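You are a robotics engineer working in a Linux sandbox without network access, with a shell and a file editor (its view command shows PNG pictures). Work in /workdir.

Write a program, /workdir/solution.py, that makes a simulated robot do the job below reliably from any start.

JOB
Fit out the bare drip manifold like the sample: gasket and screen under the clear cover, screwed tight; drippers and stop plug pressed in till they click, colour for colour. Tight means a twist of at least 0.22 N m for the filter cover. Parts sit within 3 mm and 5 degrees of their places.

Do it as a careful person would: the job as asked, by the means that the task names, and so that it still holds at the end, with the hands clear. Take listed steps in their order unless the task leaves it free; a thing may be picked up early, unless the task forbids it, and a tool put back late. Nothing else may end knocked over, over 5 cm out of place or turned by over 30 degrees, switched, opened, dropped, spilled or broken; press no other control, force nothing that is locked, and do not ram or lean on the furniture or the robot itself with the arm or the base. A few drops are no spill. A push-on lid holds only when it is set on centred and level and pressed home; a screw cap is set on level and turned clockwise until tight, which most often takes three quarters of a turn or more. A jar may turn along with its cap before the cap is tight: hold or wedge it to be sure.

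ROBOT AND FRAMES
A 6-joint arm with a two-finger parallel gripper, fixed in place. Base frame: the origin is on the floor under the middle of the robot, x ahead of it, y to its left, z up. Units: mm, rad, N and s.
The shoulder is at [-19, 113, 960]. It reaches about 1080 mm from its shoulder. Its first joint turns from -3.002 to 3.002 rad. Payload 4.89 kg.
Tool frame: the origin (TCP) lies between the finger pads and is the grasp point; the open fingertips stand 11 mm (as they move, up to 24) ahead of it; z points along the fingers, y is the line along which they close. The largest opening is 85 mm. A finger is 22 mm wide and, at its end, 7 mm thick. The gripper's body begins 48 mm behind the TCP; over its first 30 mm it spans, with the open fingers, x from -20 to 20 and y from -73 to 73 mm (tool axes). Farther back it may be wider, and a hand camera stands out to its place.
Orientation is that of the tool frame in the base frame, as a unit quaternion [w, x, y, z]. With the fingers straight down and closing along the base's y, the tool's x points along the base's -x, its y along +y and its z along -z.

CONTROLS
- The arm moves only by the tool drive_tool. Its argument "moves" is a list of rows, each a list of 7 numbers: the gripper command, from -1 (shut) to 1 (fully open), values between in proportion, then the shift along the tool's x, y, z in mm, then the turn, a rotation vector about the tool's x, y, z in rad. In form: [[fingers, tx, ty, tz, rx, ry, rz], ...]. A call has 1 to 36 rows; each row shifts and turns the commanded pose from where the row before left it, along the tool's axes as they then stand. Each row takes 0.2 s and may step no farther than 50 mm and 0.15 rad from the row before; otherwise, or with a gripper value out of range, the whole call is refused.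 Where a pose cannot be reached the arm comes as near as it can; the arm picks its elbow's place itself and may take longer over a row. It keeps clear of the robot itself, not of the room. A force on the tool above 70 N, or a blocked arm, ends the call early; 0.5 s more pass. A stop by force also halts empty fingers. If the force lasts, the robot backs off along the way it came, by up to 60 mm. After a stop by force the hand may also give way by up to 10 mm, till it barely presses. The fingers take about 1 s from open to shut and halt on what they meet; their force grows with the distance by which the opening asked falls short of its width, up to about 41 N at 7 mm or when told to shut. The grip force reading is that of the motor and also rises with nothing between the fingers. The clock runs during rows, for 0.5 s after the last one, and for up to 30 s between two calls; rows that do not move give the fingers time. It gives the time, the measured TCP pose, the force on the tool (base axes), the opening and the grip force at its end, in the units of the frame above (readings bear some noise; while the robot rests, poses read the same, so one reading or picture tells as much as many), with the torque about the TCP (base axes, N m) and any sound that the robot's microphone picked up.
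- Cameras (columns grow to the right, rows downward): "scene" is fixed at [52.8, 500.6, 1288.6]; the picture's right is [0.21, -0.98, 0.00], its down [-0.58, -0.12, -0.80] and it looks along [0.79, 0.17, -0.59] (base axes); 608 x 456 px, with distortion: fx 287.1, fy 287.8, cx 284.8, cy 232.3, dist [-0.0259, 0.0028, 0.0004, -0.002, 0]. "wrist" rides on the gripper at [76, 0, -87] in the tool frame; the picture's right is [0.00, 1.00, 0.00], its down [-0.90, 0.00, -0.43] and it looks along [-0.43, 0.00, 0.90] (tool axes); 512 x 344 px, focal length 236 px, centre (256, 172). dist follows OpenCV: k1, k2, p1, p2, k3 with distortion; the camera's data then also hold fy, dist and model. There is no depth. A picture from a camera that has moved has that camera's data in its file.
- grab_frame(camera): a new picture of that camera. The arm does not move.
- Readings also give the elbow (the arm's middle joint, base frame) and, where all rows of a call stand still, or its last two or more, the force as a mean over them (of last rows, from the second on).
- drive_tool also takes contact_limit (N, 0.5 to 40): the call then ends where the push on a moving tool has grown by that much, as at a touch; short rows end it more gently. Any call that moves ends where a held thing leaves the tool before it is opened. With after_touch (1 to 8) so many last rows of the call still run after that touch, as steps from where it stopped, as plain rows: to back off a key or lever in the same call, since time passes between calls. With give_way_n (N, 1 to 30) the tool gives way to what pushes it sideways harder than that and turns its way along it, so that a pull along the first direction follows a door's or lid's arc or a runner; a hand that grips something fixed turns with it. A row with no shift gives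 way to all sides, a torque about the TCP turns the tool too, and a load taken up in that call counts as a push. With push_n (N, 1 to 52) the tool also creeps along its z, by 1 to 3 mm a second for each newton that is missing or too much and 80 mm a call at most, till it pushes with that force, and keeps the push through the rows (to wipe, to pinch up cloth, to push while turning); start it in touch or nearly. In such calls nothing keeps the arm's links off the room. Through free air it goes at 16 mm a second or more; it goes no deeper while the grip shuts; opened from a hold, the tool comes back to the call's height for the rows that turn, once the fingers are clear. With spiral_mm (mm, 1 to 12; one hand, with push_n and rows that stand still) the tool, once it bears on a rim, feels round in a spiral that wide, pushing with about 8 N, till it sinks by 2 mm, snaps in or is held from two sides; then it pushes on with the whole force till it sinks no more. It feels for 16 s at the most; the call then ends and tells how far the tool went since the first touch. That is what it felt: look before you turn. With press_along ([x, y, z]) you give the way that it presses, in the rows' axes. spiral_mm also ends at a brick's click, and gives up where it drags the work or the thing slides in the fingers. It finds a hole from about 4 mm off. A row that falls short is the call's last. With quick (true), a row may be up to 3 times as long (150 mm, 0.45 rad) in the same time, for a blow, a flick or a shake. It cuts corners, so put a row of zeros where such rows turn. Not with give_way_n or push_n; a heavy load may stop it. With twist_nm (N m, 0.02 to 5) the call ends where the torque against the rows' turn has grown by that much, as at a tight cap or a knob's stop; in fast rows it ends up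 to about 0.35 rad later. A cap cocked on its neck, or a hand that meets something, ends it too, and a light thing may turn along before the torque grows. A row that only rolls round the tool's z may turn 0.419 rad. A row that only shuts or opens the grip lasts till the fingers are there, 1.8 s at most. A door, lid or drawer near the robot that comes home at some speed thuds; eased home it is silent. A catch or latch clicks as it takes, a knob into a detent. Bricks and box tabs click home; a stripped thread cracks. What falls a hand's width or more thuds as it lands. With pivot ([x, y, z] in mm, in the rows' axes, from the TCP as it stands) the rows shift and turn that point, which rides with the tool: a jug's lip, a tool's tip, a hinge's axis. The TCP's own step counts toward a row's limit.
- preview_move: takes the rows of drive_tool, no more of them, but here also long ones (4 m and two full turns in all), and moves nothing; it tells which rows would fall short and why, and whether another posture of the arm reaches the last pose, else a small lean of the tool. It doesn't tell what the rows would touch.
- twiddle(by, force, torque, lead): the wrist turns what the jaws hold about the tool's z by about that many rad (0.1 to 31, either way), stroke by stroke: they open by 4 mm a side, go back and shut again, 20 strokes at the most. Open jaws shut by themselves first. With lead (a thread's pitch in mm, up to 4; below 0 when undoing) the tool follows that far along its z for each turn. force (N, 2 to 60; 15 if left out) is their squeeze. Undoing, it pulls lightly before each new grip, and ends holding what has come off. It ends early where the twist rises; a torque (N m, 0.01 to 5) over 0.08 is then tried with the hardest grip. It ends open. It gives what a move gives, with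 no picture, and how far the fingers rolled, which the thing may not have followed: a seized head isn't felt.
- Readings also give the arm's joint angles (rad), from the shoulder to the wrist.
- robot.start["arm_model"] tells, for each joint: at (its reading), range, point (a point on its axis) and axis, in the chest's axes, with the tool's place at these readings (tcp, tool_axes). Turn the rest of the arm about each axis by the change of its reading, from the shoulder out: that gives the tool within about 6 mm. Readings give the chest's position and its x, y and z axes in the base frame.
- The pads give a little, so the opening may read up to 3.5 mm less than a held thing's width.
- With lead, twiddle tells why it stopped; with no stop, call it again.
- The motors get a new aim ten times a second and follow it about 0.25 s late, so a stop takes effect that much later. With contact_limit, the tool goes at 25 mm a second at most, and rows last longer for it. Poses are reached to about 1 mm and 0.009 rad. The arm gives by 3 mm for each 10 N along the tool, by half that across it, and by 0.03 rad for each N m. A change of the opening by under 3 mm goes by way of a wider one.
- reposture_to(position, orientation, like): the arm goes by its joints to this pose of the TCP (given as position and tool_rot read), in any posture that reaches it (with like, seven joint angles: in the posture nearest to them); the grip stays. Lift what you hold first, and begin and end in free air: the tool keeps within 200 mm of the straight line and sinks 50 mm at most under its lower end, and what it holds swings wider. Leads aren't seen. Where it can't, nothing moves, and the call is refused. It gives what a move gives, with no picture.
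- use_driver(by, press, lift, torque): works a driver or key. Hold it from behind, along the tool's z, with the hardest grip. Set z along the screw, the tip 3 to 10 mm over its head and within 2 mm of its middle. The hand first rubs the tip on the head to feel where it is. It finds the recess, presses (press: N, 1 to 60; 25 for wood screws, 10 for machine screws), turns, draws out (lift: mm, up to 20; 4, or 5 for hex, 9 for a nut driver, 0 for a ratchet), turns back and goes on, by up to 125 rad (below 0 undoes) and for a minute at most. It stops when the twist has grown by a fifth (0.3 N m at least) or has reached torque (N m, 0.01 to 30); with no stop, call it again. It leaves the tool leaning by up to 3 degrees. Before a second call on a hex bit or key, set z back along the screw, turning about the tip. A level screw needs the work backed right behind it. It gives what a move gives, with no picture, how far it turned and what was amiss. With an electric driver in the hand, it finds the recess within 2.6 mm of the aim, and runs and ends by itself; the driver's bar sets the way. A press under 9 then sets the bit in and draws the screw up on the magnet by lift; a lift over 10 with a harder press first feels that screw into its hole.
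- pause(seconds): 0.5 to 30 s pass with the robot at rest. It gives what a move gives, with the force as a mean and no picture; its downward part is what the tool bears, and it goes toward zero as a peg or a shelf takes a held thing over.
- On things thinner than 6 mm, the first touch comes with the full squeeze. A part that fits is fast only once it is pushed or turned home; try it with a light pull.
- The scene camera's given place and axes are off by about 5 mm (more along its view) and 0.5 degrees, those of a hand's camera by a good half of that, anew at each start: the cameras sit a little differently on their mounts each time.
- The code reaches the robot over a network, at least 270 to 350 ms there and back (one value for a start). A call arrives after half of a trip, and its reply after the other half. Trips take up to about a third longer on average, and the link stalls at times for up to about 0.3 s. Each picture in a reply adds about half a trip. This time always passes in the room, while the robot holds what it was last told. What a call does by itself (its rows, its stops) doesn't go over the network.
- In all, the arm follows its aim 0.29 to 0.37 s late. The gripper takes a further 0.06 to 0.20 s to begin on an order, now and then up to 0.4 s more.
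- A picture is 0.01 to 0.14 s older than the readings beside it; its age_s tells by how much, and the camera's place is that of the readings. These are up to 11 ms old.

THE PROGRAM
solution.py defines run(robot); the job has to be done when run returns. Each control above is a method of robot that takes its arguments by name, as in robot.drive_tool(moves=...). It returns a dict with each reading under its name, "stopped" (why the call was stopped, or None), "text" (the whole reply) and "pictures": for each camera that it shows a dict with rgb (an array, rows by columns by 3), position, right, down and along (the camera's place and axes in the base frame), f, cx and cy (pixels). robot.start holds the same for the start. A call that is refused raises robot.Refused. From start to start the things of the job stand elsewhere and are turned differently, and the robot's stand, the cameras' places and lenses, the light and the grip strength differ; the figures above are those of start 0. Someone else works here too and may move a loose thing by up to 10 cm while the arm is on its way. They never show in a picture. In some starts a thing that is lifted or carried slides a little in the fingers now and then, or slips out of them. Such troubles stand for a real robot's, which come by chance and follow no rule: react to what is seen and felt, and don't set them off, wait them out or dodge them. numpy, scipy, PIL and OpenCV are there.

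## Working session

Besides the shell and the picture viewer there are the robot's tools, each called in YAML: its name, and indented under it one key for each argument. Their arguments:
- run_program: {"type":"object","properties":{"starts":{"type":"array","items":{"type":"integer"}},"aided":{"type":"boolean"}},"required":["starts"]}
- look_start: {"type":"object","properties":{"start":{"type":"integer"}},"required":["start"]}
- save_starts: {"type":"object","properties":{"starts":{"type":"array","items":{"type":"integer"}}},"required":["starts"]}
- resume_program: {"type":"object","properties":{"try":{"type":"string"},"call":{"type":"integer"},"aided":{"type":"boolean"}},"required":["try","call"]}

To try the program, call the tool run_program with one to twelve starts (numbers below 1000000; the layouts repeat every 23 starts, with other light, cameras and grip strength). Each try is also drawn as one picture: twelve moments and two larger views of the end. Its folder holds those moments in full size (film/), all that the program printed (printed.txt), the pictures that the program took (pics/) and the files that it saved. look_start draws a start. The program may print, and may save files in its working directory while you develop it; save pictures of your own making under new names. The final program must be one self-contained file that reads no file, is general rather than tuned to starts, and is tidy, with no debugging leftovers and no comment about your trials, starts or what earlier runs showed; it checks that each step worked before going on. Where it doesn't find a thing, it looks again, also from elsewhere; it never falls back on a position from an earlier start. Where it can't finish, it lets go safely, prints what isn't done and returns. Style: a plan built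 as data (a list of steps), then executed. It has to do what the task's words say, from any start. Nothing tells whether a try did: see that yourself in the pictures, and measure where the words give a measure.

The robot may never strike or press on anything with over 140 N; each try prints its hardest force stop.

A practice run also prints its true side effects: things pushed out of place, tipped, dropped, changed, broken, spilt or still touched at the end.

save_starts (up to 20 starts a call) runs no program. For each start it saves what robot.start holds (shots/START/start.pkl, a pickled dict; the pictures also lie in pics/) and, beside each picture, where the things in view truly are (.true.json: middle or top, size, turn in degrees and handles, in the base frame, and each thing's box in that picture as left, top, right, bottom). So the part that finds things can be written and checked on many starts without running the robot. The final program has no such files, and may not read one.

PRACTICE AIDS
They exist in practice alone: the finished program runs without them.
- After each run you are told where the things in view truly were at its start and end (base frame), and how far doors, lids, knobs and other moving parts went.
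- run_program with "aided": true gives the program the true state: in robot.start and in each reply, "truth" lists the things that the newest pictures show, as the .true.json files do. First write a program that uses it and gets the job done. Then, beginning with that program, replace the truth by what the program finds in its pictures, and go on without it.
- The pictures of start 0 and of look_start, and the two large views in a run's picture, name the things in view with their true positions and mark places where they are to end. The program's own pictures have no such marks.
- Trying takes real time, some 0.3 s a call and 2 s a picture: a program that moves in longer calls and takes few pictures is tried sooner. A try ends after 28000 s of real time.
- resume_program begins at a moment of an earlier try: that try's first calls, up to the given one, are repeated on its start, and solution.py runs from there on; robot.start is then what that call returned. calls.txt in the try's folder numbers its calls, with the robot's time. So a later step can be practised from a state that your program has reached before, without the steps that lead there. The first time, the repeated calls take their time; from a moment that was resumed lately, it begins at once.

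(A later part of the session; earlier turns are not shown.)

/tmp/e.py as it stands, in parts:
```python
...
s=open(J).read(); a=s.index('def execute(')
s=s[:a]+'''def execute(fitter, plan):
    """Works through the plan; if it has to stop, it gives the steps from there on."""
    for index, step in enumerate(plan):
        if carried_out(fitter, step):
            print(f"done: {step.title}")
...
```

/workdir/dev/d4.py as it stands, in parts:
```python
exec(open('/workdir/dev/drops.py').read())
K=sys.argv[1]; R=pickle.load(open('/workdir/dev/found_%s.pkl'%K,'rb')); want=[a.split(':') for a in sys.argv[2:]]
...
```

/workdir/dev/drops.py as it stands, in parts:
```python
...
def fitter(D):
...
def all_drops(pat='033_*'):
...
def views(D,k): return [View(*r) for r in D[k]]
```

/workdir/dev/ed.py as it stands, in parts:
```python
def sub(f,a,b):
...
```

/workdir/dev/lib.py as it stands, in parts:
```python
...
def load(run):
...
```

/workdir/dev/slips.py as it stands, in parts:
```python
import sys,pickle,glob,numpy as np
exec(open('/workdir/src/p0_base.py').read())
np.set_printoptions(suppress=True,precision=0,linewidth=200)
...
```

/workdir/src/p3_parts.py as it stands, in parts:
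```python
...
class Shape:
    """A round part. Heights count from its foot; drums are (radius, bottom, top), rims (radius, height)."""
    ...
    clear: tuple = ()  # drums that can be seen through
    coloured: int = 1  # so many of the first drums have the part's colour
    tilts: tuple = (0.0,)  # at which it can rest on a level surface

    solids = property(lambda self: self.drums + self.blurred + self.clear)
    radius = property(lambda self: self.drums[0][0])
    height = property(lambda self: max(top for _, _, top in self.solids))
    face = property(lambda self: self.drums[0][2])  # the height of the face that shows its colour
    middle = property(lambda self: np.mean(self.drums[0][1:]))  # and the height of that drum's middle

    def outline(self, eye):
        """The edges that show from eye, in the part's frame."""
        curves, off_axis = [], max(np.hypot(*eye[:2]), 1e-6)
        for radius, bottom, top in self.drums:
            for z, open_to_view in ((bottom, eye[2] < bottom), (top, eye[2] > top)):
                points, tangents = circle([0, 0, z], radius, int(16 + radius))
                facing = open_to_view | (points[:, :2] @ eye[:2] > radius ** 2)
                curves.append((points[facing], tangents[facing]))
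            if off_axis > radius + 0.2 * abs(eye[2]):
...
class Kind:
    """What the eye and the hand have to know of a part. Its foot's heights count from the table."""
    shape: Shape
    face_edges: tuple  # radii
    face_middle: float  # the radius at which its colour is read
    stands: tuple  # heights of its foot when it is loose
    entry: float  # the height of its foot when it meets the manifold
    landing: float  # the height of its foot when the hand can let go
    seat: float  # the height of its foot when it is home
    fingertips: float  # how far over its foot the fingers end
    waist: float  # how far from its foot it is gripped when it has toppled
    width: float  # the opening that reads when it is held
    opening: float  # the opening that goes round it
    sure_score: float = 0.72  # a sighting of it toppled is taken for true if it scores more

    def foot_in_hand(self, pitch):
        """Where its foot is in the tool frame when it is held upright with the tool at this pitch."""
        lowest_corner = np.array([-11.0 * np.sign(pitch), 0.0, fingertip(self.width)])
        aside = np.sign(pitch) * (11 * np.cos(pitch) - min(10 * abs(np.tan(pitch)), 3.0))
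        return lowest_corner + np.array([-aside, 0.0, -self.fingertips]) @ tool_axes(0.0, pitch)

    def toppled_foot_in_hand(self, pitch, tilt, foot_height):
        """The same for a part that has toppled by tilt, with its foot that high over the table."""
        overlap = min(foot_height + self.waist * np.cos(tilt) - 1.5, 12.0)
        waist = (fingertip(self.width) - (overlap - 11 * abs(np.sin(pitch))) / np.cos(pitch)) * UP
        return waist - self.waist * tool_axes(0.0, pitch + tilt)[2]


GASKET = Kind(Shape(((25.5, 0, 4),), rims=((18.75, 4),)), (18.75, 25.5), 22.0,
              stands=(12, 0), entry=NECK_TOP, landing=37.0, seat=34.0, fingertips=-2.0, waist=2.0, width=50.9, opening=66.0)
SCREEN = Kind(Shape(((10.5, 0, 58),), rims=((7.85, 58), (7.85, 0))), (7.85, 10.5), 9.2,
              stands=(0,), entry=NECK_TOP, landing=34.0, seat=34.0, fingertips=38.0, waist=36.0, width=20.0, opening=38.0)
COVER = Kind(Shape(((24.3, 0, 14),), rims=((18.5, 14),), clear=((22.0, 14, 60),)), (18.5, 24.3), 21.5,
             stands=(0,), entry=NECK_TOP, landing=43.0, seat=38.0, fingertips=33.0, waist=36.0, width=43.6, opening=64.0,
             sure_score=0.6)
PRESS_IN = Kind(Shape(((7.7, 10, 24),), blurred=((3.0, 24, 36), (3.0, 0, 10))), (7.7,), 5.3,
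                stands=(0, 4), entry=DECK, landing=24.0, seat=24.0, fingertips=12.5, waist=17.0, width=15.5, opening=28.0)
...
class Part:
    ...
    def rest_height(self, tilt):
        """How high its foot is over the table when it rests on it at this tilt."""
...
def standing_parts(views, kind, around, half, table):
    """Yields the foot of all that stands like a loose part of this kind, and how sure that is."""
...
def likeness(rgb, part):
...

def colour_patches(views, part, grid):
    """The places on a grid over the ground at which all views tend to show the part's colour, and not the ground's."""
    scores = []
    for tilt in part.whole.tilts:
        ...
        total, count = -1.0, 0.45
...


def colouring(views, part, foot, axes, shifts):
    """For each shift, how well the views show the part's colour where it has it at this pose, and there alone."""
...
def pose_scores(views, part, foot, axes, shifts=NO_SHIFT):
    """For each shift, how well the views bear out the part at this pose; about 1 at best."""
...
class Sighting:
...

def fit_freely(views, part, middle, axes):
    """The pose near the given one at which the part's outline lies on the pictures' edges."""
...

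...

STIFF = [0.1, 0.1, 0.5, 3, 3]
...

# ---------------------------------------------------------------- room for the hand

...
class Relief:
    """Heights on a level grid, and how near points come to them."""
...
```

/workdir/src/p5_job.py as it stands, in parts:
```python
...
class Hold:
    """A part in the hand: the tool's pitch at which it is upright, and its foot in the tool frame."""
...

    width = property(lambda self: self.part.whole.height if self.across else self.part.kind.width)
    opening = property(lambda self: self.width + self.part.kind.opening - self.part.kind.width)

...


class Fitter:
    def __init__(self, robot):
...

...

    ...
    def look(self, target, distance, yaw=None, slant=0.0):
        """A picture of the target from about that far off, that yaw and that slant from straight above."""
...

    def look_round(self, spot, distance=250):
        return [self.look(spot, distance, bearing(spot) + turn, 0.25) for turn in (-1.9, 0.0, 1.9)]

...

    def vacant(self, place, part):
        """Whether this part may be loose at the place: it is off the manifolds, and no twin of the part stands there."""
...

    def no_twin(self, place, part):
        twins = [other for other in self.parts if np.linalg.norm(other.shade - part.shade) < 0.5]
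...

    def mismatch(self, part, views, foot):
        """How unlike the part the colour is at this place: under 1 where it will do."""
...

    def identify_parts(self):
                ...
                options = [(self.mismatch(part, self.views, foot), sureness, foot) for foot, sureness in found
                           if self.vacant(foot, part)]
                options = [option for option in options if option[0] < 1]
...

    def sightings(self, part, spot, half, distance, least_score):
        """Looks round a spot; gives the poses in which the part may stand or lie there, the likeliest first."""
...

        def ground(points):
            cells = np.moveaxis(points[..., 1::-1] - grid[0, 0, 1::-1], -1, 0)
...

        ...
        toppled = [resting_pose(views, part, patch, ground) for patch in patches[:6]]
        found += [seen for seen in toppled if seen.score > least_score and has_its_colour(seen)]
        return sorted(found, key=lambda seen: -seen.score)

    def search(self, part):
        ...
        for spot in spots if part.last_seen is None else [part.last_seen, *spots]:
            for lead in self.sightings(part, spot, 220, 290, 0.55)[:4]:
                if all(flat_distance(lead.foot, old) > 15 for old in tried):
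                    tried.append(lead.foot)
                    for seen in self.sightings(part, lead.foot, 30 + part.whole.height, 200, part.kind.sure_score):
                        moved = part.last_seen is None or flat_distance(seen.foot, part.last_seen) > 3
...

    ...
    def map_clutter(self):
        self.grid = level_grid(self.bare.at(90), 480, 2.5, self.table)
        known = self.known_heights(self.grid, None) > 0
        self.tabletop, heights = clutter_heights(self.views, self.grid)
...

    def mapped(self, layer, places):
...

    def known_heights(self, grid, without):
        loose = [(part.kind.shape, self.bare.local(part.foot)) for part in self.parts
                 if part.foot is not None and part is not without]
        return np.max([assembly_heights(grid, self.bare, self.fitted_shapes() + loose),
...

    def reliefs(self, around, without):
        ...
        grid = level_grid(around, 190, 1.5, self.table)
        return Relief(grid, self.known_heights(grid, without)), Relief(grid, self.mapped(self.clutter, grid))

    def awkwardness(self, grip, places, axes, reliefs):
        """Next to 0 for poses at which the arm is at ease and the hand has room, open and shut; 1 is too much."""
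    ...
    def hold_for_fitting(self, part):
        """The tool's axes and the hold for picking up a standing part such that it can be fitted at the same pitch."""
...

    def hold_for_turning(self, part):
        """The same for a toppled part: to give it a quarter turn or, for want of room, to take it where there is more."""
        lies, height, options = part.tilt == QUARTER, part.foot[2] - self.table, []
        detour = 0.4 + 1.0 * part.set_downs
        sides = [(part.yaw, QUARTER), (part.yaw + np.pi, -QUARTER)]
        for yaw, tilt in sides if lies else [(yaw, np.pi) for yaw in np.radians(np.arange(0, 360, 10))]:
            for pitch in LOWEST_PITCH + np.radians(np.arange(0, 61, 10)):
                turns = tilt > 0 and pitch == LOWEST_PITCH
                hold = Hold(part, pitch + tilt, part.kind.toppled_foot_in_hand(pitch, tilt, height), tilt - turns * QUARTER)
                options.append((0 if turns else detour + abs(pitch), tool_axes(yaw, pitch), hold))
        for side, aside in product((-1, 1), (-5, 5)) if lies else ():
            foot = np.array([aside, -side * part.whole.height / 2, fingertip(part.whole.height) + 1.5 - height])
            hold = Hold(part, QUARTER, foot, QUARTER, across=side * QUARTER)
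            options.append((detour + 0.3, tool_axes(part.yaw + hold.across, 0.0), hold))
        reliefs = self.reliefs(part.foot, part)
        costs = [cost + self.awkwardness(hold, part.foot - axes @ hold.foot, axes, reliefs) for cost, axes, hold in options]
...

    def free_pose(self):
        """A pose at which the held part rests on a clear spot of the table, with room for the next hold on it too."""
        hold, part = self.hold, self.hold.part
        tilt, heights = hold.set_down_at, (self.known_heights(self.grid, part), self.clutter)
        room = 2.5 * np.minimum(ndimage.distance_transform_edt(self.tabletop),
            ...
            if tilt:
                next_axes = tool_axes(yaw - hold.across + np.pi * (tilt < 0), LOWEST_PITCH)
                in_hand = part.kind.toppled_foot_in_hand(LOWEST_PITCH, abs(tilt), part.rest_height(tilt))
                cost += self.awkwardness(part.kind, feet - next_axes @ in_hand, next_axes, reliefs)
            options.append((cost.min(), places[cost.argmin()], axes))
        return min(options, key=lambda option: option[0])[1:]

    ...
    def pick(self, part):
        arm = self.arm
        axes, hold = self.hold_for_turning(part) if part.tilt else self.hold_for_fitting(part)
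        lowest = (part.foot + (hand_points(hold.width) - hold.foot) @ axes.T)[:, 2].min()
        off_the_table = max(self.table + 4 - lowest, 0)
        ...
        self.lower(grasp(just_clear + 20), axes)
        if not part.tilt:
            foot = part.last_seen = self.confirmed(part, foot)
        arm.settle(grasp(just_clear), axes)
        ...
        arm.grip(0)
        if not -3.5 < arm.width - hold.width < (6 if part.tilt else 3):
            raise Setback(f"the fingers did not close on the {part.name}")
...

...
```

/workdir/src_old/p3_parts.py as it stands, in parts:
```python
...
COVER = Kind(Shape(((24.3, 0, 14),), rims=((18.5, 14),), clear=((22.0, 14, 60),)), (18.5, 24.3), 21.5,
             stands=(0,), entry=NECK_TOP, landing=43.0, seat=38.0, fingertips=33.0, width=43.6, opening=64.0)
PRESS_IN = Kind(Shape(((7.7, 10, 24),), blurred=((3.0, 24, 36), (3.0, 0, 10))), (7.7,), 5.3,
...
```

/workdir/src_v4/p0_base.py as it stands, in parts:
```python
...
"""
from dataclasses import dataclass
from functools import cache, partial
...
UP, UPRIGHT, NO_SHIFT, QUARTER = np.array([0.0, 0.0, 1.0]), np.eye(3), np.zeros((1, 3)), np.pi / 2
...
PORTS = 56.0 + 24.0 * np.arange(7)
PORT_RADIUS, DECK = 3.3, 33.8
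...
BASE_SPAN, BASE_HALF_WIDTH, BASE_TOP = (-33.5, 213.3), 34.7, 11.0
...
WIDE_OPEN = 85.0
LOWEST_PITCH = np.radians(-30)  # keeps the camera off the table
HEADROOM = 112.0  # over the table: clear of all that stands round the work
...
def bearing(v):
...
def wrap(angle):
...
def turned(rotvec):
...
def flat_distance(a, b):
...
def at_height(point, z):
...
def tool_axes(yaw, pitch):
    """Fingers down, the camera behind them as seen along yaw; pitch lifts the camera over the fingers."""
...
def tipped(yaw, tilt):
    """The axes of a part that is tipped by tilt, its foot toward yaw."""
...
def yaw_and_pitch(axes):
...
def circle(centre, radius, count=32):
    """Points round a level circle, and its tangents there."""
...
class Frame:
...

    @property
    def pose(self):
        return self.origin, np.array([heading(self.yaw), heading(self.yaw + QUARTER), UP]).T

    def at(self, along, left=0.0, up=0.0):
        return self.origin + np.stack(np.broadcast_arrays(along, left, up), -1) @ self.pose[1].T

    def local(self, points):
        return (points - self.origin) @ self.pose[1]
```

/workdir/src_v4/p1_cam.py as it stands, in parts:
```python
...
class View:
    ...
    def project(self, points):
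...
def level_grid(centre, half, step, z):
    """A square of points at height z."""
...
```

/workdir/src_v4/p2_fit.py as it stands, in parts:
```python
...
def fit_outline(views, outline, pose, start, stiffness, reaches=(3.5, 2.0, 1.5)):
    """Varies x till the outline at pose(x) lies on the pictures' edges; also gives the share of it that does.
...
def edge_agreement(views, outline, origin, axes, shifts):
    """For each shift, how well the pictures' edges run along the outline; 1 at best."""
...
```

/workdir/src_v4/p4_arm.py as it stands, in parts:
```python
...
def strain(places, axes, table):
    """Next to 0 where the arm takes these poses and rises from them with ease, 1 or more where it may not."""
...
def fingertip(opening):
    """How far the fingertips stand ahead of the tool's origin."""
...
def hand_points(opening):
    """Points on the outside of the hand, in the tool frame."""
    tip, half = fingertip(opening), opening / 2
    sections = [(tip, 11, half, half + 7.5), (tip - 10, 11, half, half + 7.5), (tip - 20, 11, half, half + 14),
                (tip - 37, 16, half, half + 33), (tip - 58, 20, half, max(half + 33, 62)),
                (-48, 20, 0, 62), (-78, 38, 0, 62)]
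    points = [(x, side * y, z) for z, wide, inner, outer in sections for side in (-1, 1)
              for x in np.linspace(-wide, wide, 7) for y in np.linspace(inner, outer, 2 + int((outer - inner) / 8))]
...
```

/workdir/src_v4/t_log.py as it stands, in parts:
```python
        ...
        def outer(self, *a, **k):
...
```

View /workdir/v/a.png

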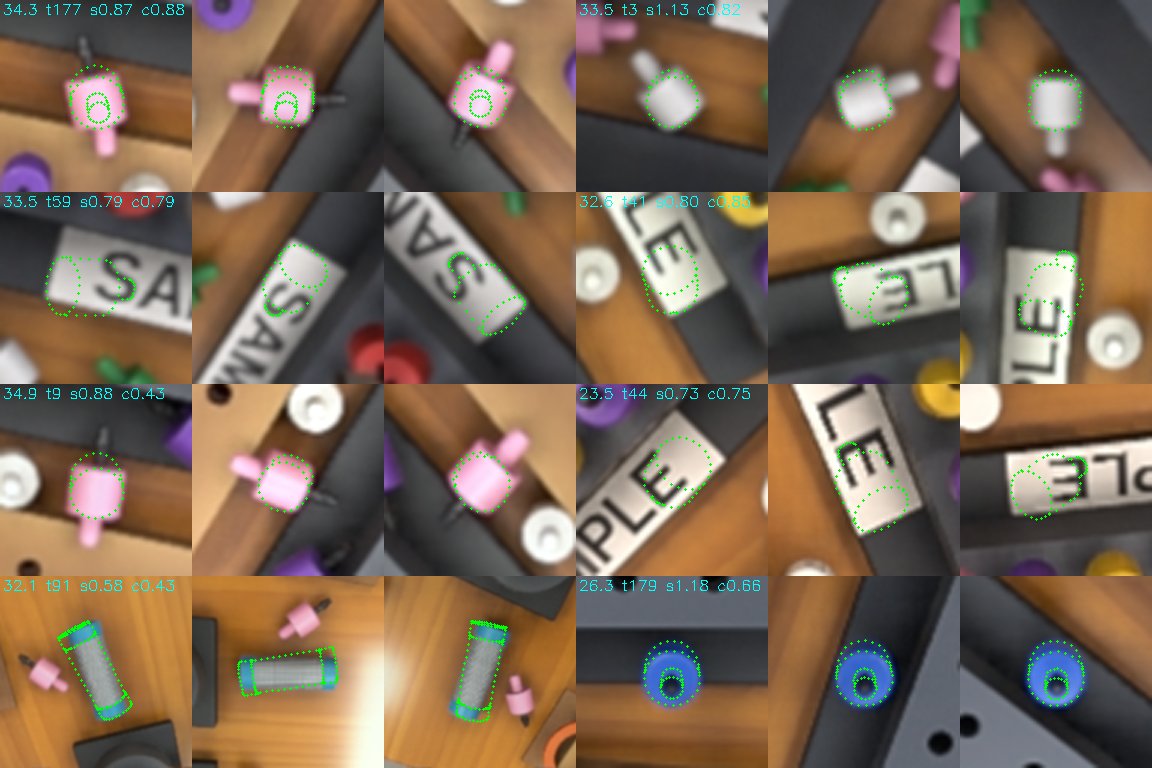

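```bash
cd /workdir && cat > dev/d5.py <<'E'
exec(open('/workdir/dev/drops.py').read())
from multiprocessing import Pool
K=sys.argv[1]; PAT=sys.argv[2] if len(sys.argv)>2 else '033_*'
def colour_overlap(views, part, foot, axes, thr=0.3, reach=9):
    both=either=0
    for view in views:
        eye=(view.place-foot)@axes
        drawn=np.zeros(view.hidden.shape,np.uint8)
        for index,drum in sorted(enumerate(part.whole.drums),key=lambda d:-abs(np.mean(d[1][1:])-eye[2])):
            corners=view.project(foot+Shape((drum,)).surface(np.zeros(3))@axes.T)
            cv2.fillConvexPoly(drawn,cv2.convexHull(np.int32(np.clip(corners,-2000,2000)*8)),1+(index<part.whole.coloured),shift=3)
        near=(cv2.distanceTransform(np.uint8(drawn==0),cv2.DIST_L2,3)<reach)&~view.hidden
        if near.any():
            seen,own=likeness(view.rgb[near],part)>thr,drawn[near]==2
            both+=(seen&own).sum(); either+=(seen|own).sum()
    return both/max(either,1)
LOG=[]
def resting_pose(views, part, near, ground):
    shape, guesses = part.whole, []
    spots = level_grid(near, max(0.8 * shape.radius, 0.17*shape.height), shape.radius / 8, 0.0).reshape(-1, 3)
    surface = shape.surface(-shape.middle * UP)
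    uneven = np.ptp(ground(level_grid(near, shape.height, 2.0, 0.0))) > 1
    for tilt in np.linspace(0, np.pi, 9) if uneven else shape.tilts:
        G=[]
        for yaw in np.linspace(0, 2 * np.pi, int(1 + 23.5 * np.sin(tilt)), endpoint=False):
            axes = tipped(yaw, tilt)
            points = surface @ axes.T
            middles = spots + (ground(spots[:, None] + points) - points[:, 2]).max(1)[:, None] * UP
            foot = middles[0] - shape.middle * axes[:, 2]
            score = pose_scores(views, part, foot, axes, middles - middles[0])
            G.append((score.max(), middles[score.argmax()], axes, tilt))
        guesses+=sorted(G,key=lambda g:-g[0])[:4 if abs(tilt-QUARTER)<.01 else 1]
    out=[]
    for _,middle,axes,tilt in guesses:
        def pose(x):
            turn = axes @ turned([*x[3:], 0.0])
            return x[:3] - part.whole.middle * turn[:, 2], turn
        x, share = fit_outline(views, part.whole.outline, pose, [*middle, 0.0, 0.0], STIFF, (2.5, 1.5))
        foot, turn = pose(x)
        pts=foot+shape.surface(np.zeros(3))@turn.T
        gaps=[(pts[:,2]-ground(pts+d)).min() for d in level_grid((0,0),1,1,0.).reshape(-1,3)]
        gap=0 if min(gaps)<0<max(gaps) else min(gaps,key=abs)
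        LOG.append(dict(foot=foot,axes=turn,tilt0=tilt,dz=x[2]-middle[2],gap=gap,share=share,edge=edge_agreement(views,shape.outline,foot,turn,NO_SHIFT)[0],
            col=colouring(views,part,foot,turn,NO_SHIFT)[0],iou=colour_overlap(views,part,foot,turn),iou2=colour_overlap(views,part,foot,turn,0.15),
            rival=max(colouring(views, o, foot,turn,NO_SHIFT)[0] for o in CUR.parts if o.whole is part.whole)))
    return Sighting(foot,0,0,0)
def one(a):
    global CUR
    name,D=a
    T=D['truth']
    if not T or not D['near']: return None
    f,part=fitter(D); V=views(D,K); c=np.array(T['centre']); CUR=f; LOG.clear()
    f.look_round=lambda *a: V
    f.sightings(part,*((c,30+part.whole.height,200,0.4) if K=='near' else (part.last_seen,220,290,0.4)))
    for h in LOG:
        mid=h['foot']+part.whole.height/2*h['axes'][:,2]; h['e']=flat_distance(mid,c); h['ez']=mid[2]-c[2]; h['tilt']=np.degrees(np.arccos(np.clip(h['axes'][2,2],-1,1)))
    return name,part.name,T['tilt'],f.bare.local(c),list(LOG)
with Pool(2) as p: R=[o for o in p.imap(one,all_drops(PAT)) if o]
pickle.dump(R,open('/workdir/dev/hyp_%s.pkl'%K,'wb'))
E
time OMP_NUM_THREADS=1 timeout 570 python dev/d5.py near
```

```text
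real	7m47.550s
user	15m16.285s
sys	0m3.463s
```

```bash
cd /workdir && cat > dev/d6.py <<'E'
import pickle,sys,numpy as np
R=pickle.load(open('/workdir/dev/hyp_%s.pkl'%sys.argv[1],'rb'))
def ok(h,t,n):
    tt=min(t,180-t) if n=='gasket' else t
    return h['e']<2.5 and abs(h['ez'])<3 and abs(h['tilt']-tt)<12
def rep(score,verbose=False):
    wrong=[];G=[];B=[]
    for name,n,t,L,H in R:
        if name in('23.0','23.3','24.3'): H=[h for h in H if h['e']>20]
        H=[h for h in H if h['col']>max(0.8*h['rival'],0.1)]
        if not H: continue
        g=[score(h) for h in H if ok(h,t,n)]; b=[(score(h),h) for h in H if not ok(h,t,n) and h['e']<10]; far=[(score(h),h) for h in H if h['e']>=10]
        if abs(L[1])<2 and t<3 and L[2]>40: g=[];b=[]
        if g: G.append((round(max(g),2),name,n[:4]))
        if b and max(x[0] for x in b)>max(g,default=-9)-0.03:
            s,h=max(b,key=lambda x:x[0]); wrong.append('%s t%d->%d e%.0f/%.0f (%.2f vs %.2f)'%(name,t,h['tilt'],h['e'],h['ez'],max(g,default=-9),s))
        if far: B.append((round(max(x[0] for x in far),2),name,n[:4]))
    f=lambda L:' '.join('%.2f:%s%s'%x for x in L)
    print(' wrong',wrong); print(' low good',f(sorted(G)[:7])); print(' high false',f(sorted(B)[::-1][:7]))
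pen=lambda h:0.04*max(abs(h['gap'])-1.5,0)
for t in sys.argv[2:]:
    print(t); rep(eval('lambda h:'+t.replace('E',"h['edge']").replace('S',"h['share']").replace('C',"h['col']").replace('I2',"h['iou2']").replace('I',"h['iou']").replace('P','pen(h)')))
E
python dev/d6.py near 'E+.5*C-P' 'E+I-P' '.5*(E+S)+I-P' 'S+I-P' '.5*(E+S)+I2-P' '.5*(E+S)+2*I-P'
```

```text
E+.5*C-P
 wrong ['26.3 t0->179 e1/-4 (1.11 vs 1.12)', '27.1 t0->179 e1/-0 (1.15 vs 1.13)', '31.0 t0->179 e0/0 (1.22 vs 1.22)', '32.1 t90->93 e4/1 (0.55 vs 0.57)', '34.3 t95->177 e1/0 (0.83 vs 0.85)', '34.9 t180->4 e1/-8 (1.06 vs 1.11)']
 low good 0.55:32.1scre 0.70:33.4drip 0.72:30.0scre 0.76:27.8drip 0.76:28.5drip 0.77:31.6drip 0.80:33.1drip
 high false 0.87:34.9stop 0.74:33.5stop 0.70:34.2cove 0.69:32.6stop 0.67:23.5stop 0.66:28.1cove 0.65:27.2cove
E+I-P
 wrong ['24.2 t0->179 e0/-4 (1.47 vs 1.58)', '25.4 t0->179 e0/-3 (1.50 vs 1.58)', '25.5 t180->10 e1/-3 (1.52 vs 1.53)', '26.3 t0->179 e1/-4 (1.45 vs 1.60)', '27.1 t0->179 e1/-0 (1.38 vs 1.36)', '27.8 t29->140 e2/-0 (1.16 vs 1.15)', '31.0 t0->179 e0/0 (1.46 vs 1.46)', '31.6 t91->76 e7/9 (0.70 vs 0.67)', '31.7 t0->178 e1/-4 (1.39 vs 1.45)', '32.1 t90->93 e4/1 (0.86 vs 0.88)', '34.9 t180->4 e1/-8 (1.36 vs 1.46)']
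 low good 0.70:31.6drip 0.72:33.3drip 0.75:29.4drip 0.76:27.5drip 0.76:33.1drip 0.78:29.2drip 0.79:32.3drip
 high false 1.09:34.9stop 1.00:27.2cove 0.94:28.1cove 0.91:23.4drip 0.89:34.2cove 0.86:23.0cove 0.85:26.0cove
.5*(E+S)+I-P
 wrong ['24.2 t0->179 e0/-4 (1.47 vs 1.59)', '25.4 t0->179 e0/-3 (1.47 vs 1.54)', '26.3 t0->179 e1/-4 (1.41 vs 1.54)', '27.1 t0->179 e1/-0 (1.31 vs 1.32)', '27.8 t29->140 e2/-0 (1.17 vs 1.16)', '31.0 t0->179 e0/0 (1.41 vs 1.41)', '31.7 t0->178 e1/-4 (1.41 vs 1.46)', '32.1 t90->93 e4/1 (0.90 vs 0.95)', '34.9 t180->16 e1/2 (1.38 vs 1.38)']
 low good 0.84:33.1drip 0.85:33.3drip 0.88:32.3drip 0.89:29.2drip 0.89:29.4drip 0.89:31.6drip 0.90:32.1scre
 high false 1.20:34.9stop 1.06:28.1cove 0.99:27.2cove 0.99:26.0cove 0.97:23.4drip 0.95:34.2cove 0.88:31.1cove
S+I-P
 wrong ['24.2 t0->179 e0/-4 (1.47 vs 1.60)', '25.4 t0->179 e0/-3 (1.45 vs 1.51)', '26.3 t0->179 e1/-4 (1.38 vs 1.47)', '27.1 t0->179 e1/-0 (1.25 vs 1.28)', '27.8 t29->140 e2/-0 (1.18 vs 1.18)', '31.0 t0->179 e0/0 (1.36 vs 1.37)', '31.7 t0->178 e1/-4 (1.42 vs 1.47)', '32.1 t90->93 e4/1 (0.95 vs 1.02)', '33.1 t65->52 e1/1 (0.93 vs 0.98)', '34.9 t180->16 e1/2 (1.40 vs 1.43)']
 low good 0.93:33.1drip 0.95:26.0cove 0.95:32.1scre 0.96:34.2cove 0.99:32.3drip 0.99:33.3drip 1.00:29.2drip
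 high false 1.30:34.9stop 1.18:28.1cove 1.12:26.0cove 1.04:23.4drip 1.02:34.2cove 1.00:23.5stop 0.97:27.2cove
.5*(E+S)+I2-P
 wrong ['24.2 t0->179 e0/-4 (1.48 vs 1.62)', '25.4 t0->179 e0/-3 (1.42 vs 1.51)', '26.3 t0->179 e1/-4 (1.38 vs 1.51)', '27.1 t0->179 e1/-0 (1.28 vs 1.29)', '27.8 t29->140 e2/-0 (1.10 vs 1.13)', '31.0 t0->179 e0/0 (1.50 vs 1.51)', '31.7 t0->178 e1/-4 (1.33 vs 1.40)', '32.1 t90->93 e4/1 (0.64 vs 0.68)', '34.9 t180->16 e1/2 (1.35 vs 1.35)']
 low good 0.64:32.1scre 0.82:33.1drip 0.83:34.2cove 0.85:33.3drip 0.86:29.4drip 0.86:31.6drip 0.87:32.3drip
 high false 1.32:34.9stop 1.01:23.4drip 1.00:28.1cove 1.00:26.0cove 0.98:27.2cove 0.95:34.2cove 0.90:31.1cove
.5*(E+S)+2*I-P
 wrong ['24.2 t0->179 e0/-4 (2.18 vs 2.44)', '25.4 t0->179 e0/-3 (2.24 vs 2.42)', '26.0 t92->178 e9/7 (1.26 vs 1.39)', '26.3 t0->179 e1/-4 (2.10 vs 2.35)', '27.1 t0->179 e1/-0 (1.84 vs 1.85)', '27.8 t29->140 e2/-0 (1.90 vs 1.97)', '31.0 t0->179 e0/0 (1.99 vs 2.00)', '31.6 t91->76 e7/9 (1.19 vs 1.18)', '31.7 t0->178 e1/-4 (2.12 vs 2.28)', '32.1 t90->93 e4/1 (1.42 vs 1.49)', '34.2 t93->134 e6/10 (1.26 vs 1.25)']
 low good 1.11:33.3drip 1.13:29.2drip 1.13:32.3drip 1.14:33.1drip 1.16:29.4drip 1.19:31.6drip 1.25:27.5drip
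 high false 1.67:34.9stop 1.64:26.0cove 1.60:34.2cove 1.59:31.1cove 1.59:28.1cove 1.58:27.2cove 1.58:23.0cove
```

```bash
cd /workdir && python - <<'E'
exec(open('dev/ed.py').read())
P='src/p3_parts.py'; J='src/p5_job.py'
s=open(P).read()
a=s.index('def fit_freely'); b=s.index('# ---------------------------------------------------------------- room for the hand')
s=s[:a]+'''def fit_freely(views, part, middle, axes, ground):
    """The part's pose near the given one by the pictures' edges; it scores less if it does not rest on the ground."""
    def pose(x):
        turn = axes @ turned([*x[3:], 0.0])
        return x[:3] - part.whole.middle * turn[:, 2], turn

    x, _ = fit_outline(views, part.whole.outline, pose, [*middle, 0.0, 0.0], [0.1, 0.1, 0.5, 3, 3], (2.5, 1.5))
    foot, axes = pose(x)
    gaps = ground.gap(part.whole.surface(np.zeros(3)) @ axes.T + level_grid(foot, 1, 1, foot[2])[..., None, :])
    score = pose_scores(views, part, foot, axes)[0] - 0.08 * max(gaps.min() - 2, -gaps.max() - 2, 0)
    return Sighting(foot, bearing(-axes[:, 2]), np.arccos(np.clip(axes[2, 2], -1, 1)), score)


def resting_pose(views, part, near, ground):
    """The pose that the views bear out best, of those in which the part stands, lies or leans near a place."""
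    shape, sightings = part.whole, []
    spots = level_grid(near, shape.radius / 2 + shape.height / 10, max(shape.radius / 12, 1.0), 0.0).reshape(-1, 3)
    uneven = np.ptp(ground.gap(level_grid(near, shape.height, 2.0, 0.0)[..., None, :])) > 1
    for tilt in {*shape.tilts, *(uneven * QUARTER * np.arange(8) / 4)}:
        guesses = []
        for yaw in np.linspace(0, 2 * np.pi, int(1 + 23.5 * np.sin(tilt)), endpoint=False):
            axes = tipped(yaw, tilt)
            middles = spots - ground.gap(spots[:, None] + shape.surface(-shape.middle * UP) @ axes.T)[:, None] * UP
            score = pose_scores(views, part, -shape.middle * axes[:, 2] + middles[0], axes, middles - middles[0])
            guesses.append((score.max(), middles[score.argmax()], axes))
        for _, middle, axes in sorted(guesses, key=lambda guess: -guess[0])[:5 if tilt == QUARTER else 1]:
            sightings.append(fit_freely(views, part, middle, axes, ground))
    return max((seen for seen in sightings if seen.tilt < 3.0 or np.pi in shape.tilts), key=lambda seen: seen.score)


'''+s[b:]
a=s.index('def colour_patches')
s=s[:a]+'''class Ground:
    """What a part may come to rest on: heights on a level grid."""

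    def __init__(self, grid, heights):
        self.points, self.step = grid + heights[..., None] * UP, grid[0, 1, 0] - grid[0, 0, 0]

    def gap(self, points):
        """How far a body with these points is over the ground."""
        x, y, _ = np.moveaxis((points - self.points[0, 0]) / self.step, -1, 0)
        return (points[..., 2] - ndimage.map_coordinates(self.points[..., 2], [y, x], order=0, mode="nearest")).min(-1)


'''+s[a:]
open(P,'w').write(s)
s=open(J).read()
a=s.index('    def no_twin'); b=s.index('    def mismatch'); s=s[:a]+s[b:]
a=s.index('    def vacant'); b=s.index('    def mismatch')
s=s[:a]+'''    def vacant(self, place, part, manifolds):
        """Whether this part may be loose at the place: it is off these manifolds, and no twin of the part is there."""
        twins = [self.bare.at(other.along) if other.fitted else other.foot for other in self.parts
                 if np.linalg.norm(other.shade - part.shade) < 0.5]
        return not (any(BASE_SPAN[0] < u < BASE_SPAN[1] and abs(v) < BASE_HALF_WIDTH
                        for u, v, _ in (frame.local(place) for frame in manifolds))
                    or any(twin is not None and flat_distance(place, twin) < 12 for twin in twins))

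'''+s[b:]
a=s.index('        def ground(points):'); b=s.index('        found += [seen for seen in toppled')
s=s[:a]+'''        views = self.look_round(at_height(spot, self.table + 10), distance, slant)
        found = [Sighting(foot, 0.0, 0.0, pose_scores(views, part, foot, UPRIGHT)[0] + 0.1)
                 for foot, _ in standing_parts(views, part.kind, spot, half, self.table)
                 if self.vacant(foot, part, (self.bare, self.sample)) and self.mismatch(part, views, foot) < 1]
        grid = level_grid(spot, half, 1.0, self.table)
        ports = (flat_distance(grid[..., None, :], self.bare.at(PORTS)) < PORT_RADIUS + 0.5).any(-1)
        ground = Ground(grid, np.where(ports, PRESS_IN.seat, self.known_heights(grid, part)))
        barred = (self.sample,) if part.kind is PRESS_IN else (self.bare, self.sample)
        patches = [patch for patch in colour_patches(views, part, ground.points[::2, ::2])
                   if self.vacant(patch, part, barred) and self.mapped(self.tabletop, patch[None])[0]]
        toppled = [resting_pose(views, part, patch, ground) for patch in patches[:8]]
'''+s[b:]
open(J,'w').write(s)
sub(J,"if self.vacant(foot, part)]","if self.vacant(foot, part, (self.bare, self.sample))]")
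sub(J,"def sightings(self, part, spot, half, distance, least_score):","def sightings(self, part, spot, half, distance, slant, least_score):")
sub(J,"self.sightings(part, spot, 220, 290, 0.55)","self.sightings(part, spot, 220, 290, 0.25, 0.55)")
sub(J,"30 + part.whole.height, 200, part.kind.sure_score","30 + part.whole.height, 200, 0.45, part.kind.sure_score")
sub(J,'''    def look_round(self, spot, distance=250):
        return [self.look(spot, distance, bearing(spot) + turn, 0.25)''','''    def look_round(self, spot, distance=250, slant=0.25):
        return [self.look(spot, distance, bearing(spot) + turn, slant)''')
sub('dev/d3.py',"200,0.4) if","200,0,0.4) if"); sub('dev/d3.py',"290,0.4)","290,0,0.4)")
E
cat > dev/d7.py <<'E'
"""summary of found_K.pkl"""
exec(open('/workdir/dev/drops.py').read())
K=sys.argv[1]; R=pickle.load(open('/workdir/dev/found_%s.pkl'%K,'rb')); G=[];B=[];W=[];E=[]
for name,D in all_drops(*sys.argv[2:]):
    if name not in R: continue
    f,part=fitter(D); T=D['truth']; c=np.array(T['centre']); t=T['tilt']; t=min(t,180-t) if part.kind is GASKET else t
    rows=[(s['score'],flat_distance(m,c),m[2]-c[2],np.degrees(s['tilt'])) for s in R[name] for m in [s['foot']+part.whole.height/2*tipped(s['yaw'],s['tilt'])[:,2]]]
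    if rows and rows[0][1]<2.5 and abs(rows[0][2])<3 and abs(rows[0][3]-t)<12: G.append((round(rows[0][0],2),name+part.name[:4])); E.append((rows[0][1],rows[0][2],rows[0][3]-t))
    else: W.append('%s %s t%d: '%(name,part.name[:4],t)+' | '.join('s%.2f e%.0f/%.0f t%.0f'%r for r in rows[:3]))
    far=[r[0] for r in rows if r[1]>10]
    if far: B.append((round(max(far),2),name+part.name[:4]))
print('\n'.join(W)); print(len(G),'good; low',*('%.2f:%s'%g for g in sorted(G)[:8])); print('false',*('%.2f:%s'%g for g in sorted(B)[::-1][:8])); print('err mean',np.mean(E,0),'sd',np.std(E,0))
E
(OMP_NUM_THREADS=1 python dev/d3.py near > dev/o_near.txt; python dev/d7.py near; OMP_NUM_THREADS=1 python dev/d3.py far > dev/o_far.txt; python dev/d7.py far) 2>&1
```

```text
23.0 cove t25: s0.47 e67/-14 t112
24.3 drip t70: s0.45 e101/10 t67 | s0.43 e37/6 t73
28.5 drip t91: 
62 good; low 0.56:32.1scre 0.65:23.3drip 0.70:33.4drip 0.77:31.6drip 0.80:33.1drip 0.81:29.4drip 0.81:30.0scre 0.82:33.3drip
false 0.88:34.9stop 0.62:27.2cove 0.61:33.5stop 0.57:34.2cove 0.57:33.1drip 0.50:28.3drip 0.50:23.5stop 0.48:32.3drip
err mean [ 0.6 -0.2 -1.1] sd [0.3 0.9 2.7]
Still running in the background as job /tmp/bash_jobs.1000/62f229cf308b (pid 8640).
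```

```bash
cd /workdir && cat > dev/d8.py <<'E'
exec(open('/workdir/dev/drops.py').read())
D=dict(all_drops('033_start32'))['32.1']; f,part=fitter(D); V=views(D,'near'); c=np.array(D['truth']['centre']); f.look_round=lambda *a:V
ff=fit_freely
def fit_freely(views,part,middle,axes,ground):
    s=ff(views,part,middle,axes,ground)
    if abs(s.tilt-QUARTER)<.3: print(middle-c,'->',s.foot+29*tipped(s.yaw,s.tilt)[:,2]-c,'%.2f'%s.score,'%.2f'%pose_scores(views,part,middle-54*axes[:,2],axes)[0])
    return s
rp=resting_pose
def resting_pose(views,part,near,ground):
    print('patch',near-c); return rp(views,part,near,ground)
f.sightings(part,c,88,200,0,.4)
print([(p.name,p.foot-c) for p in f.parts if p.foot is not None and flat_distance(p.foot,c)<60])
E
OMP_NUM_THREADS=1 python dev/d8.py
```

```text
patch [-18.   16.  -10.4]
[-22.  12.   0.] -> [-0.5 -0.9 -0.1] 0.55 0.50
[-19.   17.    0.1] -> [-37.6  34.1   1.1] 0.42 0.42
[-13.   22.    0.1] -> [4.  3.1 0.6] 0.54 0.46
[-19.  17.   0.] -> [-40.4  29.2   1.7] 0.33 0.36
[-19.  18.   0.] -> [-32.2  40.4  -2.3] 0.15 0.31
patch [ 18.  -16.  -10.4]
[ 21. -13.   0.] -> [-0.7 -1.  -0.1] 0.56 0.49
[ 22.  -14.    0.1] -> [3.6 2.9 1. ] 0.55 0.48
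[ 21.  -22.   49.1] -> [ 37.4 -40.1  51.4] 0.19 0.23
[ 18.  -10.    0.1] -> [  0.6 -27.    7. ] -0.11 0.23
[ 18. -10.   0.] -> [  4.9 -32.    4.8] 0.04 0.22
patch [ 88.  -30.   19.6]
[ 78.  -32.   33.9] -> [ 95.8 -49.7  34.8] 0.17 0.19
[ 80.  -26.   49.1] -> [ 61.8 -43.2  49.6] 0.20 0.21
[ 79.  -36.   33.8] -> [ 58.6 -49.   30.2] 0.03 0.19
[ 77.  -35.   42.6] -> [102.4 -35.3  43.3] 0.15 0.16
[ 95. -23.  30.] -> [107.7  -0.8  28. ] 0.12 0.14
[('dripper of port 7', array([  4.3, -20.8, -10.4]))]
```

```bash
cd /workdir && cat /tmp/bash_jobs.1000/62f229cf308b/stdout | tail -12; ls /tmp/bash_jobs.1000/62f229cf308b; wc -l dev/o_far.txt
```

```text
23.0 cove t25: s0.47 e67/-14 t112
24.3 drip t70: s0.45 e101/10 t67 | s0.43 e37/6 t73
28.5 drip t91: 
62 good; low 0.56:32.1scre 0.65:23.3drip 0.70:33.4drip 0.77:31.6drip 0.80:33.1drip 0.81:29.4drip 0.81:30.0scre 0.82:33.3drip
false 0.88:34.9stop 0.62:27.2cove 0.61:33.5stop 0.57:34.2cove 0.57:33.1drip 0.50:28.3drip 0.50:23.5stop 0.48:32.3drip
err mean [ 0.6 -0.2 -1.1] sd [0.3 0.9 2.7]
pid
stderr
stdout
waiter
35 dev/o_far.txt
```

```bash
cd /workdir && python - <<'E'
exec(open('dev/ed.py').read())
B='src/p0_base.py'; P='src/p3_parts.py'; A='src/p4_arm.py'; J='src/p5_job.py'
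def cut(f,a,b,new):
    s=open(f).read(); i=s.index(a); j=s.index(b,i); open(f,'w').write(s[:i]+new+s[j:])
cut(P,'def fit_freely','# ---------------------------------------------------------------- room for the hand','''def fit_pose(views, part, ground, middle, yaw, tilt):
    """The part's pose near the given one, by the pictures' edges; if it leans, its height and its tilt vary too."""
    shape, leans = part.whole, tilt not in part.whole.tilts

    def pose(x):
        axes = tipped(yaw + x[3], tilt + leans * x[4])
        return middle + x[:3] * [1, 1, leans] - shape.middle * axes[:, 2], axes

    x, _ = fit_outline(views, shape.outline, pose, np.zeros(5), [0.1, 0.1, 0.5, 2, 3], (2.5, 1.5))
    foot, axes = pose(x)
    score = pose_scores(views, part, foot, axes)[0]
    if leans:
        gaps = ground.gap(shape.surface(np.zeros(3)) @ axes.T + level_grid(foot, 1, 1, foot[2])[..., None, :])
        score -= 0.04 + 0.08 * max(gaps.min() - 2, -gaps.max() - 2, 0) + (np.sin(tilt + x[4]) < 0.17)
    return Sighting(foot, yaw + x[3], tilt + leans * x[4], score)


def resting_pose(views, part, near, ground):
    """The pose that the views bear out best, of those in which the part stands, lies or leans near a place."""
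    shape, sightings = part.whole, []
    spots = level_grid(near, shape.radius / 2 + shape.height / 10, max(shape.radius / 12, 1.0), 0.0).reshape(-1, 3)
    uneven = np.ptp(ground.gap(level_grid(near, shape.height, 2.0, 0.0)[..., None, :])) > 1
    leaning = [tilt for tilt in QUARTER * np.arange(1, 8) / 4 if uneven and tilt < max(shape.tilts) + QUARTER]
    for tilt in {*shape.tilts, *leaning}:
        guesses = []
        for yaw in np.linspace(0, 2 * np.pi, int(1 + 23.5 * np.sin(tilt)), endpoint=False):
            axes = tipped(yaw, tilt)
            middles = spots - ground.gap(spots[:, None] + shape.surface(-shape.middle * UP) @ axes.T)[:, None] * UP
            score = pose_scores(views, part, middles[0] - shape.middle * axes[:, 2], axes, middles - middles[0])
            guesses.append((score.max(), middles[score.argmax()], yaw))
        for _, middle, yaw in sorted(guesses, key=lambda guess: -guess[0])[:5 if tilt == QUARTER else 1]:
            sightings.append(fit_pose(views, part, ground, middle, yaw, tilt))
    return max(sightings, key=lambda sighting: sighting.score)


''')
sub(P,'''    middle = property(lambda self: np.mean(self.drums[0][1:]))  # and the height of that drum's middle
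''','''    middle = property(lambda self: np.mean(self.drums[0][1:]))  # and the height of that drum's middle
    trunk = property(lambda self: [z for radius, *ends in self.drums if radius > 0.8 * self.radius for z in ends])
''')
cut(P,'\n    def toppled_foot_in_hand','\n\nGASKET = Kind','')
sub(P,'''    sure_score: float = 0.72  # a sighting of it toppled is taken for true if it scores more
''','')
sub(P,'''opening=64.0,
             sure_score=0.6)''','opening=64.0)')
sub(J,'0.45, part.kind.sure_score','0.45, 0.68')
sub(B,'LOWEST_PITCH = np.radians(-30)  # keeps the camera off the table','LOWEST_PITCH, HIGHEST_PITCH = np.radians([-30, 60])  # these keep the camera and the wrist off the table')
sub(A,'''    sections = [(tip, 11, half, half + 7.5), (tip - 10, 11, half, half + 7.5), (tip - 20, 11, half, half + 14),
                (tip - 37, 16, half, half + 33), (tip - 58, 20, half, max(half + 33, 62)),
                (-48, 20, 0, 62), (-78, 38, 0, 62)]
''','''    sections = [(tip - back, 11, half, half + 7.5) for back in (0, 3, 6, 10)]
    sections += [(tip - 20, 11, half, half + 14), (tip - 37, 16, half, half + 33), (tip - 58, 20, half, max(half + 33, 62)),
                 (-48, 20, 0, 62), (-78, 38, 0, 62)]
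''')
cut(J,'    width = property(lambda self: self.part.whole.height','class Fitter','''    @property
    def width(self):
        return np.ptp(self.part.whole.trunk) if self.across else self.part.kind.width

    @property
    def opening(self):
        kind = self.part.kind
        return self.width + (kind.opening - kind.width) * (1.0 if self.set_down_at is None else 0.7)

    def points(self):
        lying = self.part.whole.surface(np.zeros(3)) @ tipped(0.0, QUARTER).T
        return self.foot + lying @ tool_axes(self.across, self.pitch - QUARTER)


def ways_to_hold(part):
    """Yields the tool's axes and the holds, as yet without a foot, in which a part can be set down no farther from upright."""
    sides = [(part.yaw, part.tilt, 0.0), (part.yaw + np.pi, -part.tilt, 0.0)]
    if part.tilt in (0.0, np.pi):
        sides = [(yaw, part.tilt, 0.0) for yaw in np.radians(np.arange(0, 360, 15))]
    if part.tilt == QUARTER:
        sides += [(part.yaw + across, QUARTER, across) for across in (-QUARTER, QUARTER)]
    for (yaw, tilt, across), pitch in product(sides, LOWEST_PITCH + np.radians(np.arange(0, 61, 10))):
        rests = [QUARTER] if across else [rest for rest in np.copysign(part.whole.tilts, tilt)
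                                          if LOWEST_PITCH - 0.01 < pitch + tilt - rest < HIGHEST_PITCH + 0.01]
        if rests:
            yield tool_axes(yaw, pitch), Hold(part, pitch + tilt, None, rests[0], across)


def footholds(hold, axes, table):
    """Where in the tool frame the part's foot can be for such a hold, and how weak the grip is there."""
    part, shape, tip = hold.part, hold.part.whole, fingertip(hold.width)
    spine, ends = part.axes[:, 2] @ axes, (min(shape.trunk), max(shape.trunk))
    if hold.across:
        waist, contact = np.mean(ends), circle(np.zeros(3), shape.radius, 16)[0][:, [0, 2, 1]]
    else:
        waist = part.kind.waist
        contact = np.outer(np.clip(waist + np.linspace(-7, 7, 8), *ends) - waist, spine)
    waists = np.array([(aside, 0.0, tip - deep) for aside in range(-12, 13) for deep in np.arange(-5, 13, 0.7)])
    depth = lambda points: np.minimum(11 - abs(points[..., 0]), tip - points[..., 2])
    bite = np.sort(depth(waists[:, None] + contact))[:, -3:].mean(1)
    feet, usable = waists - waist * spine, bite > 2
    if hold.across and np.ptp(ends) < shape.height:
        usable &= depth(waists) < -PORT_RADIUS - 0.3  # the fingers stay over its peg and its nozzle
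    rest = hold.set_down_at
    for up, room in ((axes[2], part.foot[2] - table - 1.5),
                     (tool_axes(0.0, hold.pitch - rest)[2], part.rest_height(rest) - (1.5 if rest else 4.0))):
        usable &= feet @ up < (hand_points(hold.width) @ up).min() + room
    weakness = 0.8 * np.maximum(3.5 - bite, 0) ** 2 + 0.05 * abs(7 - bite) + 0.01 * abs(waists[:, 0])
    return feet[usable], weakness[usable]


''')
cut(J,'    def hold_for_turning','    def free_pose','''    def hold_for_turning(self, part):
        """The same for a part that is astray: to take it where there is room, and to turn it toward upright on the way."""
        reliefs, options = self.reliefs(part.foot, part), []
        for axes, hold in ways_to_hold(part):
            feet, weakness = footholds(hold, axes, self.table)
            fingers = np.vstack([points[points[:, 2] > -5] for points in map(hand_points, (hold.opening, hold.width))])
            crowding = reliefs[0].crowding(part.foot + (fingers - feet[:, None]) @ axes.T)
            detour = (0.4 + part.set_downs) * abs(hold.set_down_at) / QUARTER + 0.3 * abs(hold.across)
            for i in np.argsort(weakness + 3 * crowding)[:3]:
                cost = weakness[i] + detour + 0.4 * abs(yaw_and_pitch(axes)[1])
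                cost += self.awkwardness(hold, part.foot - axes @ feet[i], axes, reliefs)
                options.append((cost, axes, replace(hold, foot=feet[i])))
        return min(options, key=lambda option: option[0])[1:]

''')
sub(B,'from dataclasses import dataclass','from dataclasses import dataclass, replace')
sub(J,'''                next_axes = tool_axes(yaw - hold.across + np.pi * (tilt < 0), LOWEST_PITCH)
                in_hand = part.kind.toppled_foot_in_hand(LOWEST_PITCH, abs(tilt), part.rest_height(tilt))
                cost += self.awkwardness(part.kind, feet - next_axes @ in_hand, next_axes, reliefs)
''','''                next_axes = tool_axes(yaw - hold.across + np.pi * (tilt < 0), LOWEST_PITCH)
                waists = feet + part.kind.waist * tipped(yaw - hold.across, tilt)[:, 2]
                cost += self.awkwardness(part.kind, waists - fingertip(hold.width) * next_axes[:, 2], next_axes, reliefs)
''')
sub(J,'''        axes, hold = self.hold_for_turning(part) if part.tilt else self.hold_for_fitting(part)
''','''        astray = part.tilt or part.foot[2] > self.table + max(part.kind.stands) + 2
        axes, hold = self.hold_for_turning(part) if astray else self.hold_for_fitting(part)
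''')
sub(J,'''        if not part.tilt:
            foot = part.last_seen''','''        if not astray:
            foot = part.last_seen''')
sub(J,'(6 if part.tilt else 3)','(6 if astray else 3)')
sub(J,'''    def known_heights(self, grid, without):''','''    def known_heights(self, grid, without=()):''')
sub(J,'if part.foot is not None and part is not without]','if part.foot is not None and part not in without]')
sub(J,'self.known_heights(self.grid, None)','self.known_heights(self.grid)')
sub(J,'Relief(grid, self.known_heights(grid, without))','Relief(grid, self.known_heights(grid, [without]))')
sub(J,'self.known_heights(self.grid, part)','self.known_heights(self.grid, [part])')
sub(J,'self.known_heights(grid, part)','self.known_heights(grid, self.parts)')
sub(J,'UPRIGHT)[0] + 0.1)','UPRIGHT)[0] + 0.05)')
E
./build.sh final; python dev/names.py solution.py
cat > dev/d9.py <<'E'
"""plans for the found poses"""
exec(open('/workdir/dev/drops.py').read())
from multiprocessing import Pool
R=pickle.load(open('/workdir/dev/found_near.pkl','rb'))
def one(a):
    name,D=a
    if not R.get(name) or R[name][0]['score']<0.6: return
    f,part=fitter(D); s=R[name][0]; part.foot,part.yaw,part.tilt=s['foot'],s['yaw'],s['tilt']
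    if not(part.tilt or part.foot[2] > f.table + max(part.kind.stands) + 2): return
    t=time.time(); axes,hold=f.hold_for_turning(part); t=time.time()-t
    rel=f.reliefs(part.foot,part); place=part.foot-axes@hold.foot
    P=place+np.vstack([hand_points(hold.opening),hand_points(hold.width)])@axes.T
    feet,w=footholds(hold,axes,f.table); w=w[np.linalg.norm(feet-hold.foot,axis=1).argmin()]
    L=f.bare.local(part.foot+17*part.axes[:,2])
    return '%s %s v%d z%d t%.0f y%.0f | %s p%.0f ->%.0f weak %.1f known %.1f clut %.1f strain %.1f low %.1f'%(name,part.name[:4],L[1],L[2],np.degrees(part.tilt),np.degrees(wrap(part.yaw-f.bare.yaw))%180,'ax' if hold.across else 'rad',np.degrees(yaw_and_pitch(axes)[1]),np.degrees(hold.set_down_at),w,rel[0].crowding(P),rel[1].crowding(P),strain(place,axes,f.table),P[:,2].min()-f.table)
with Pool(2) as p:
    for o in p.imap(one,all_drops()):
        if o: print(o,flush=True)
E
sleep 240; cat /tmp/bash_jobs.1000/62f229cf308b/stdout | tail -n +7
```

```text
1703 solution.py
undefined set()
unused ['_eye']
attrs set()
long [997]
23.0 cove t25: s0.53 e289/-50 t90
24.3 drip t70: s0.48 e89/10 t106 | s0.48 e304/12 t42 | s0.45 e303/12 t138
25.0 drip t61: s0.73 e1/7 t156
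28.0 scre t90: s0.89 e304/17 t44 | s0.86 e1/0 t91
28.5 drip t91: s0.49 e143/-5 t89 | s0.47 e137/-7 t88 | s0.44 e131/-1 t84
30.3 drip t91: 
32.1 scre t90: s0.56 e3/9 t71 | s0.52 e3/11 t113 | s0.50 e325/17 t133
32.6 stop t180: s1.10 e1/4 t0 | s1.04 e0/3 t158 | s0.66 e175/-1 t17
33.4 drip t91: s0.62 e3/10 t160
56 good; low 0.66:26.0cove 0.66:26.2drip 0.66:28.1cove 0.69:23.3drip 0.72:33.2drip 0.74:27.2cove 0.75:33.3drip 0.77:24.4drip
false 0.95:34.9stop 0.89:28.0scre 0.82:34.0gask 0.72:30.2drip 0.70:29.6stop 0.70:23.5stop 0.66:32.6stop 0.66:27.2cove
err mean [ 0.7 -0.2 -0.1] sd [0.3 0.8 2.4]
```

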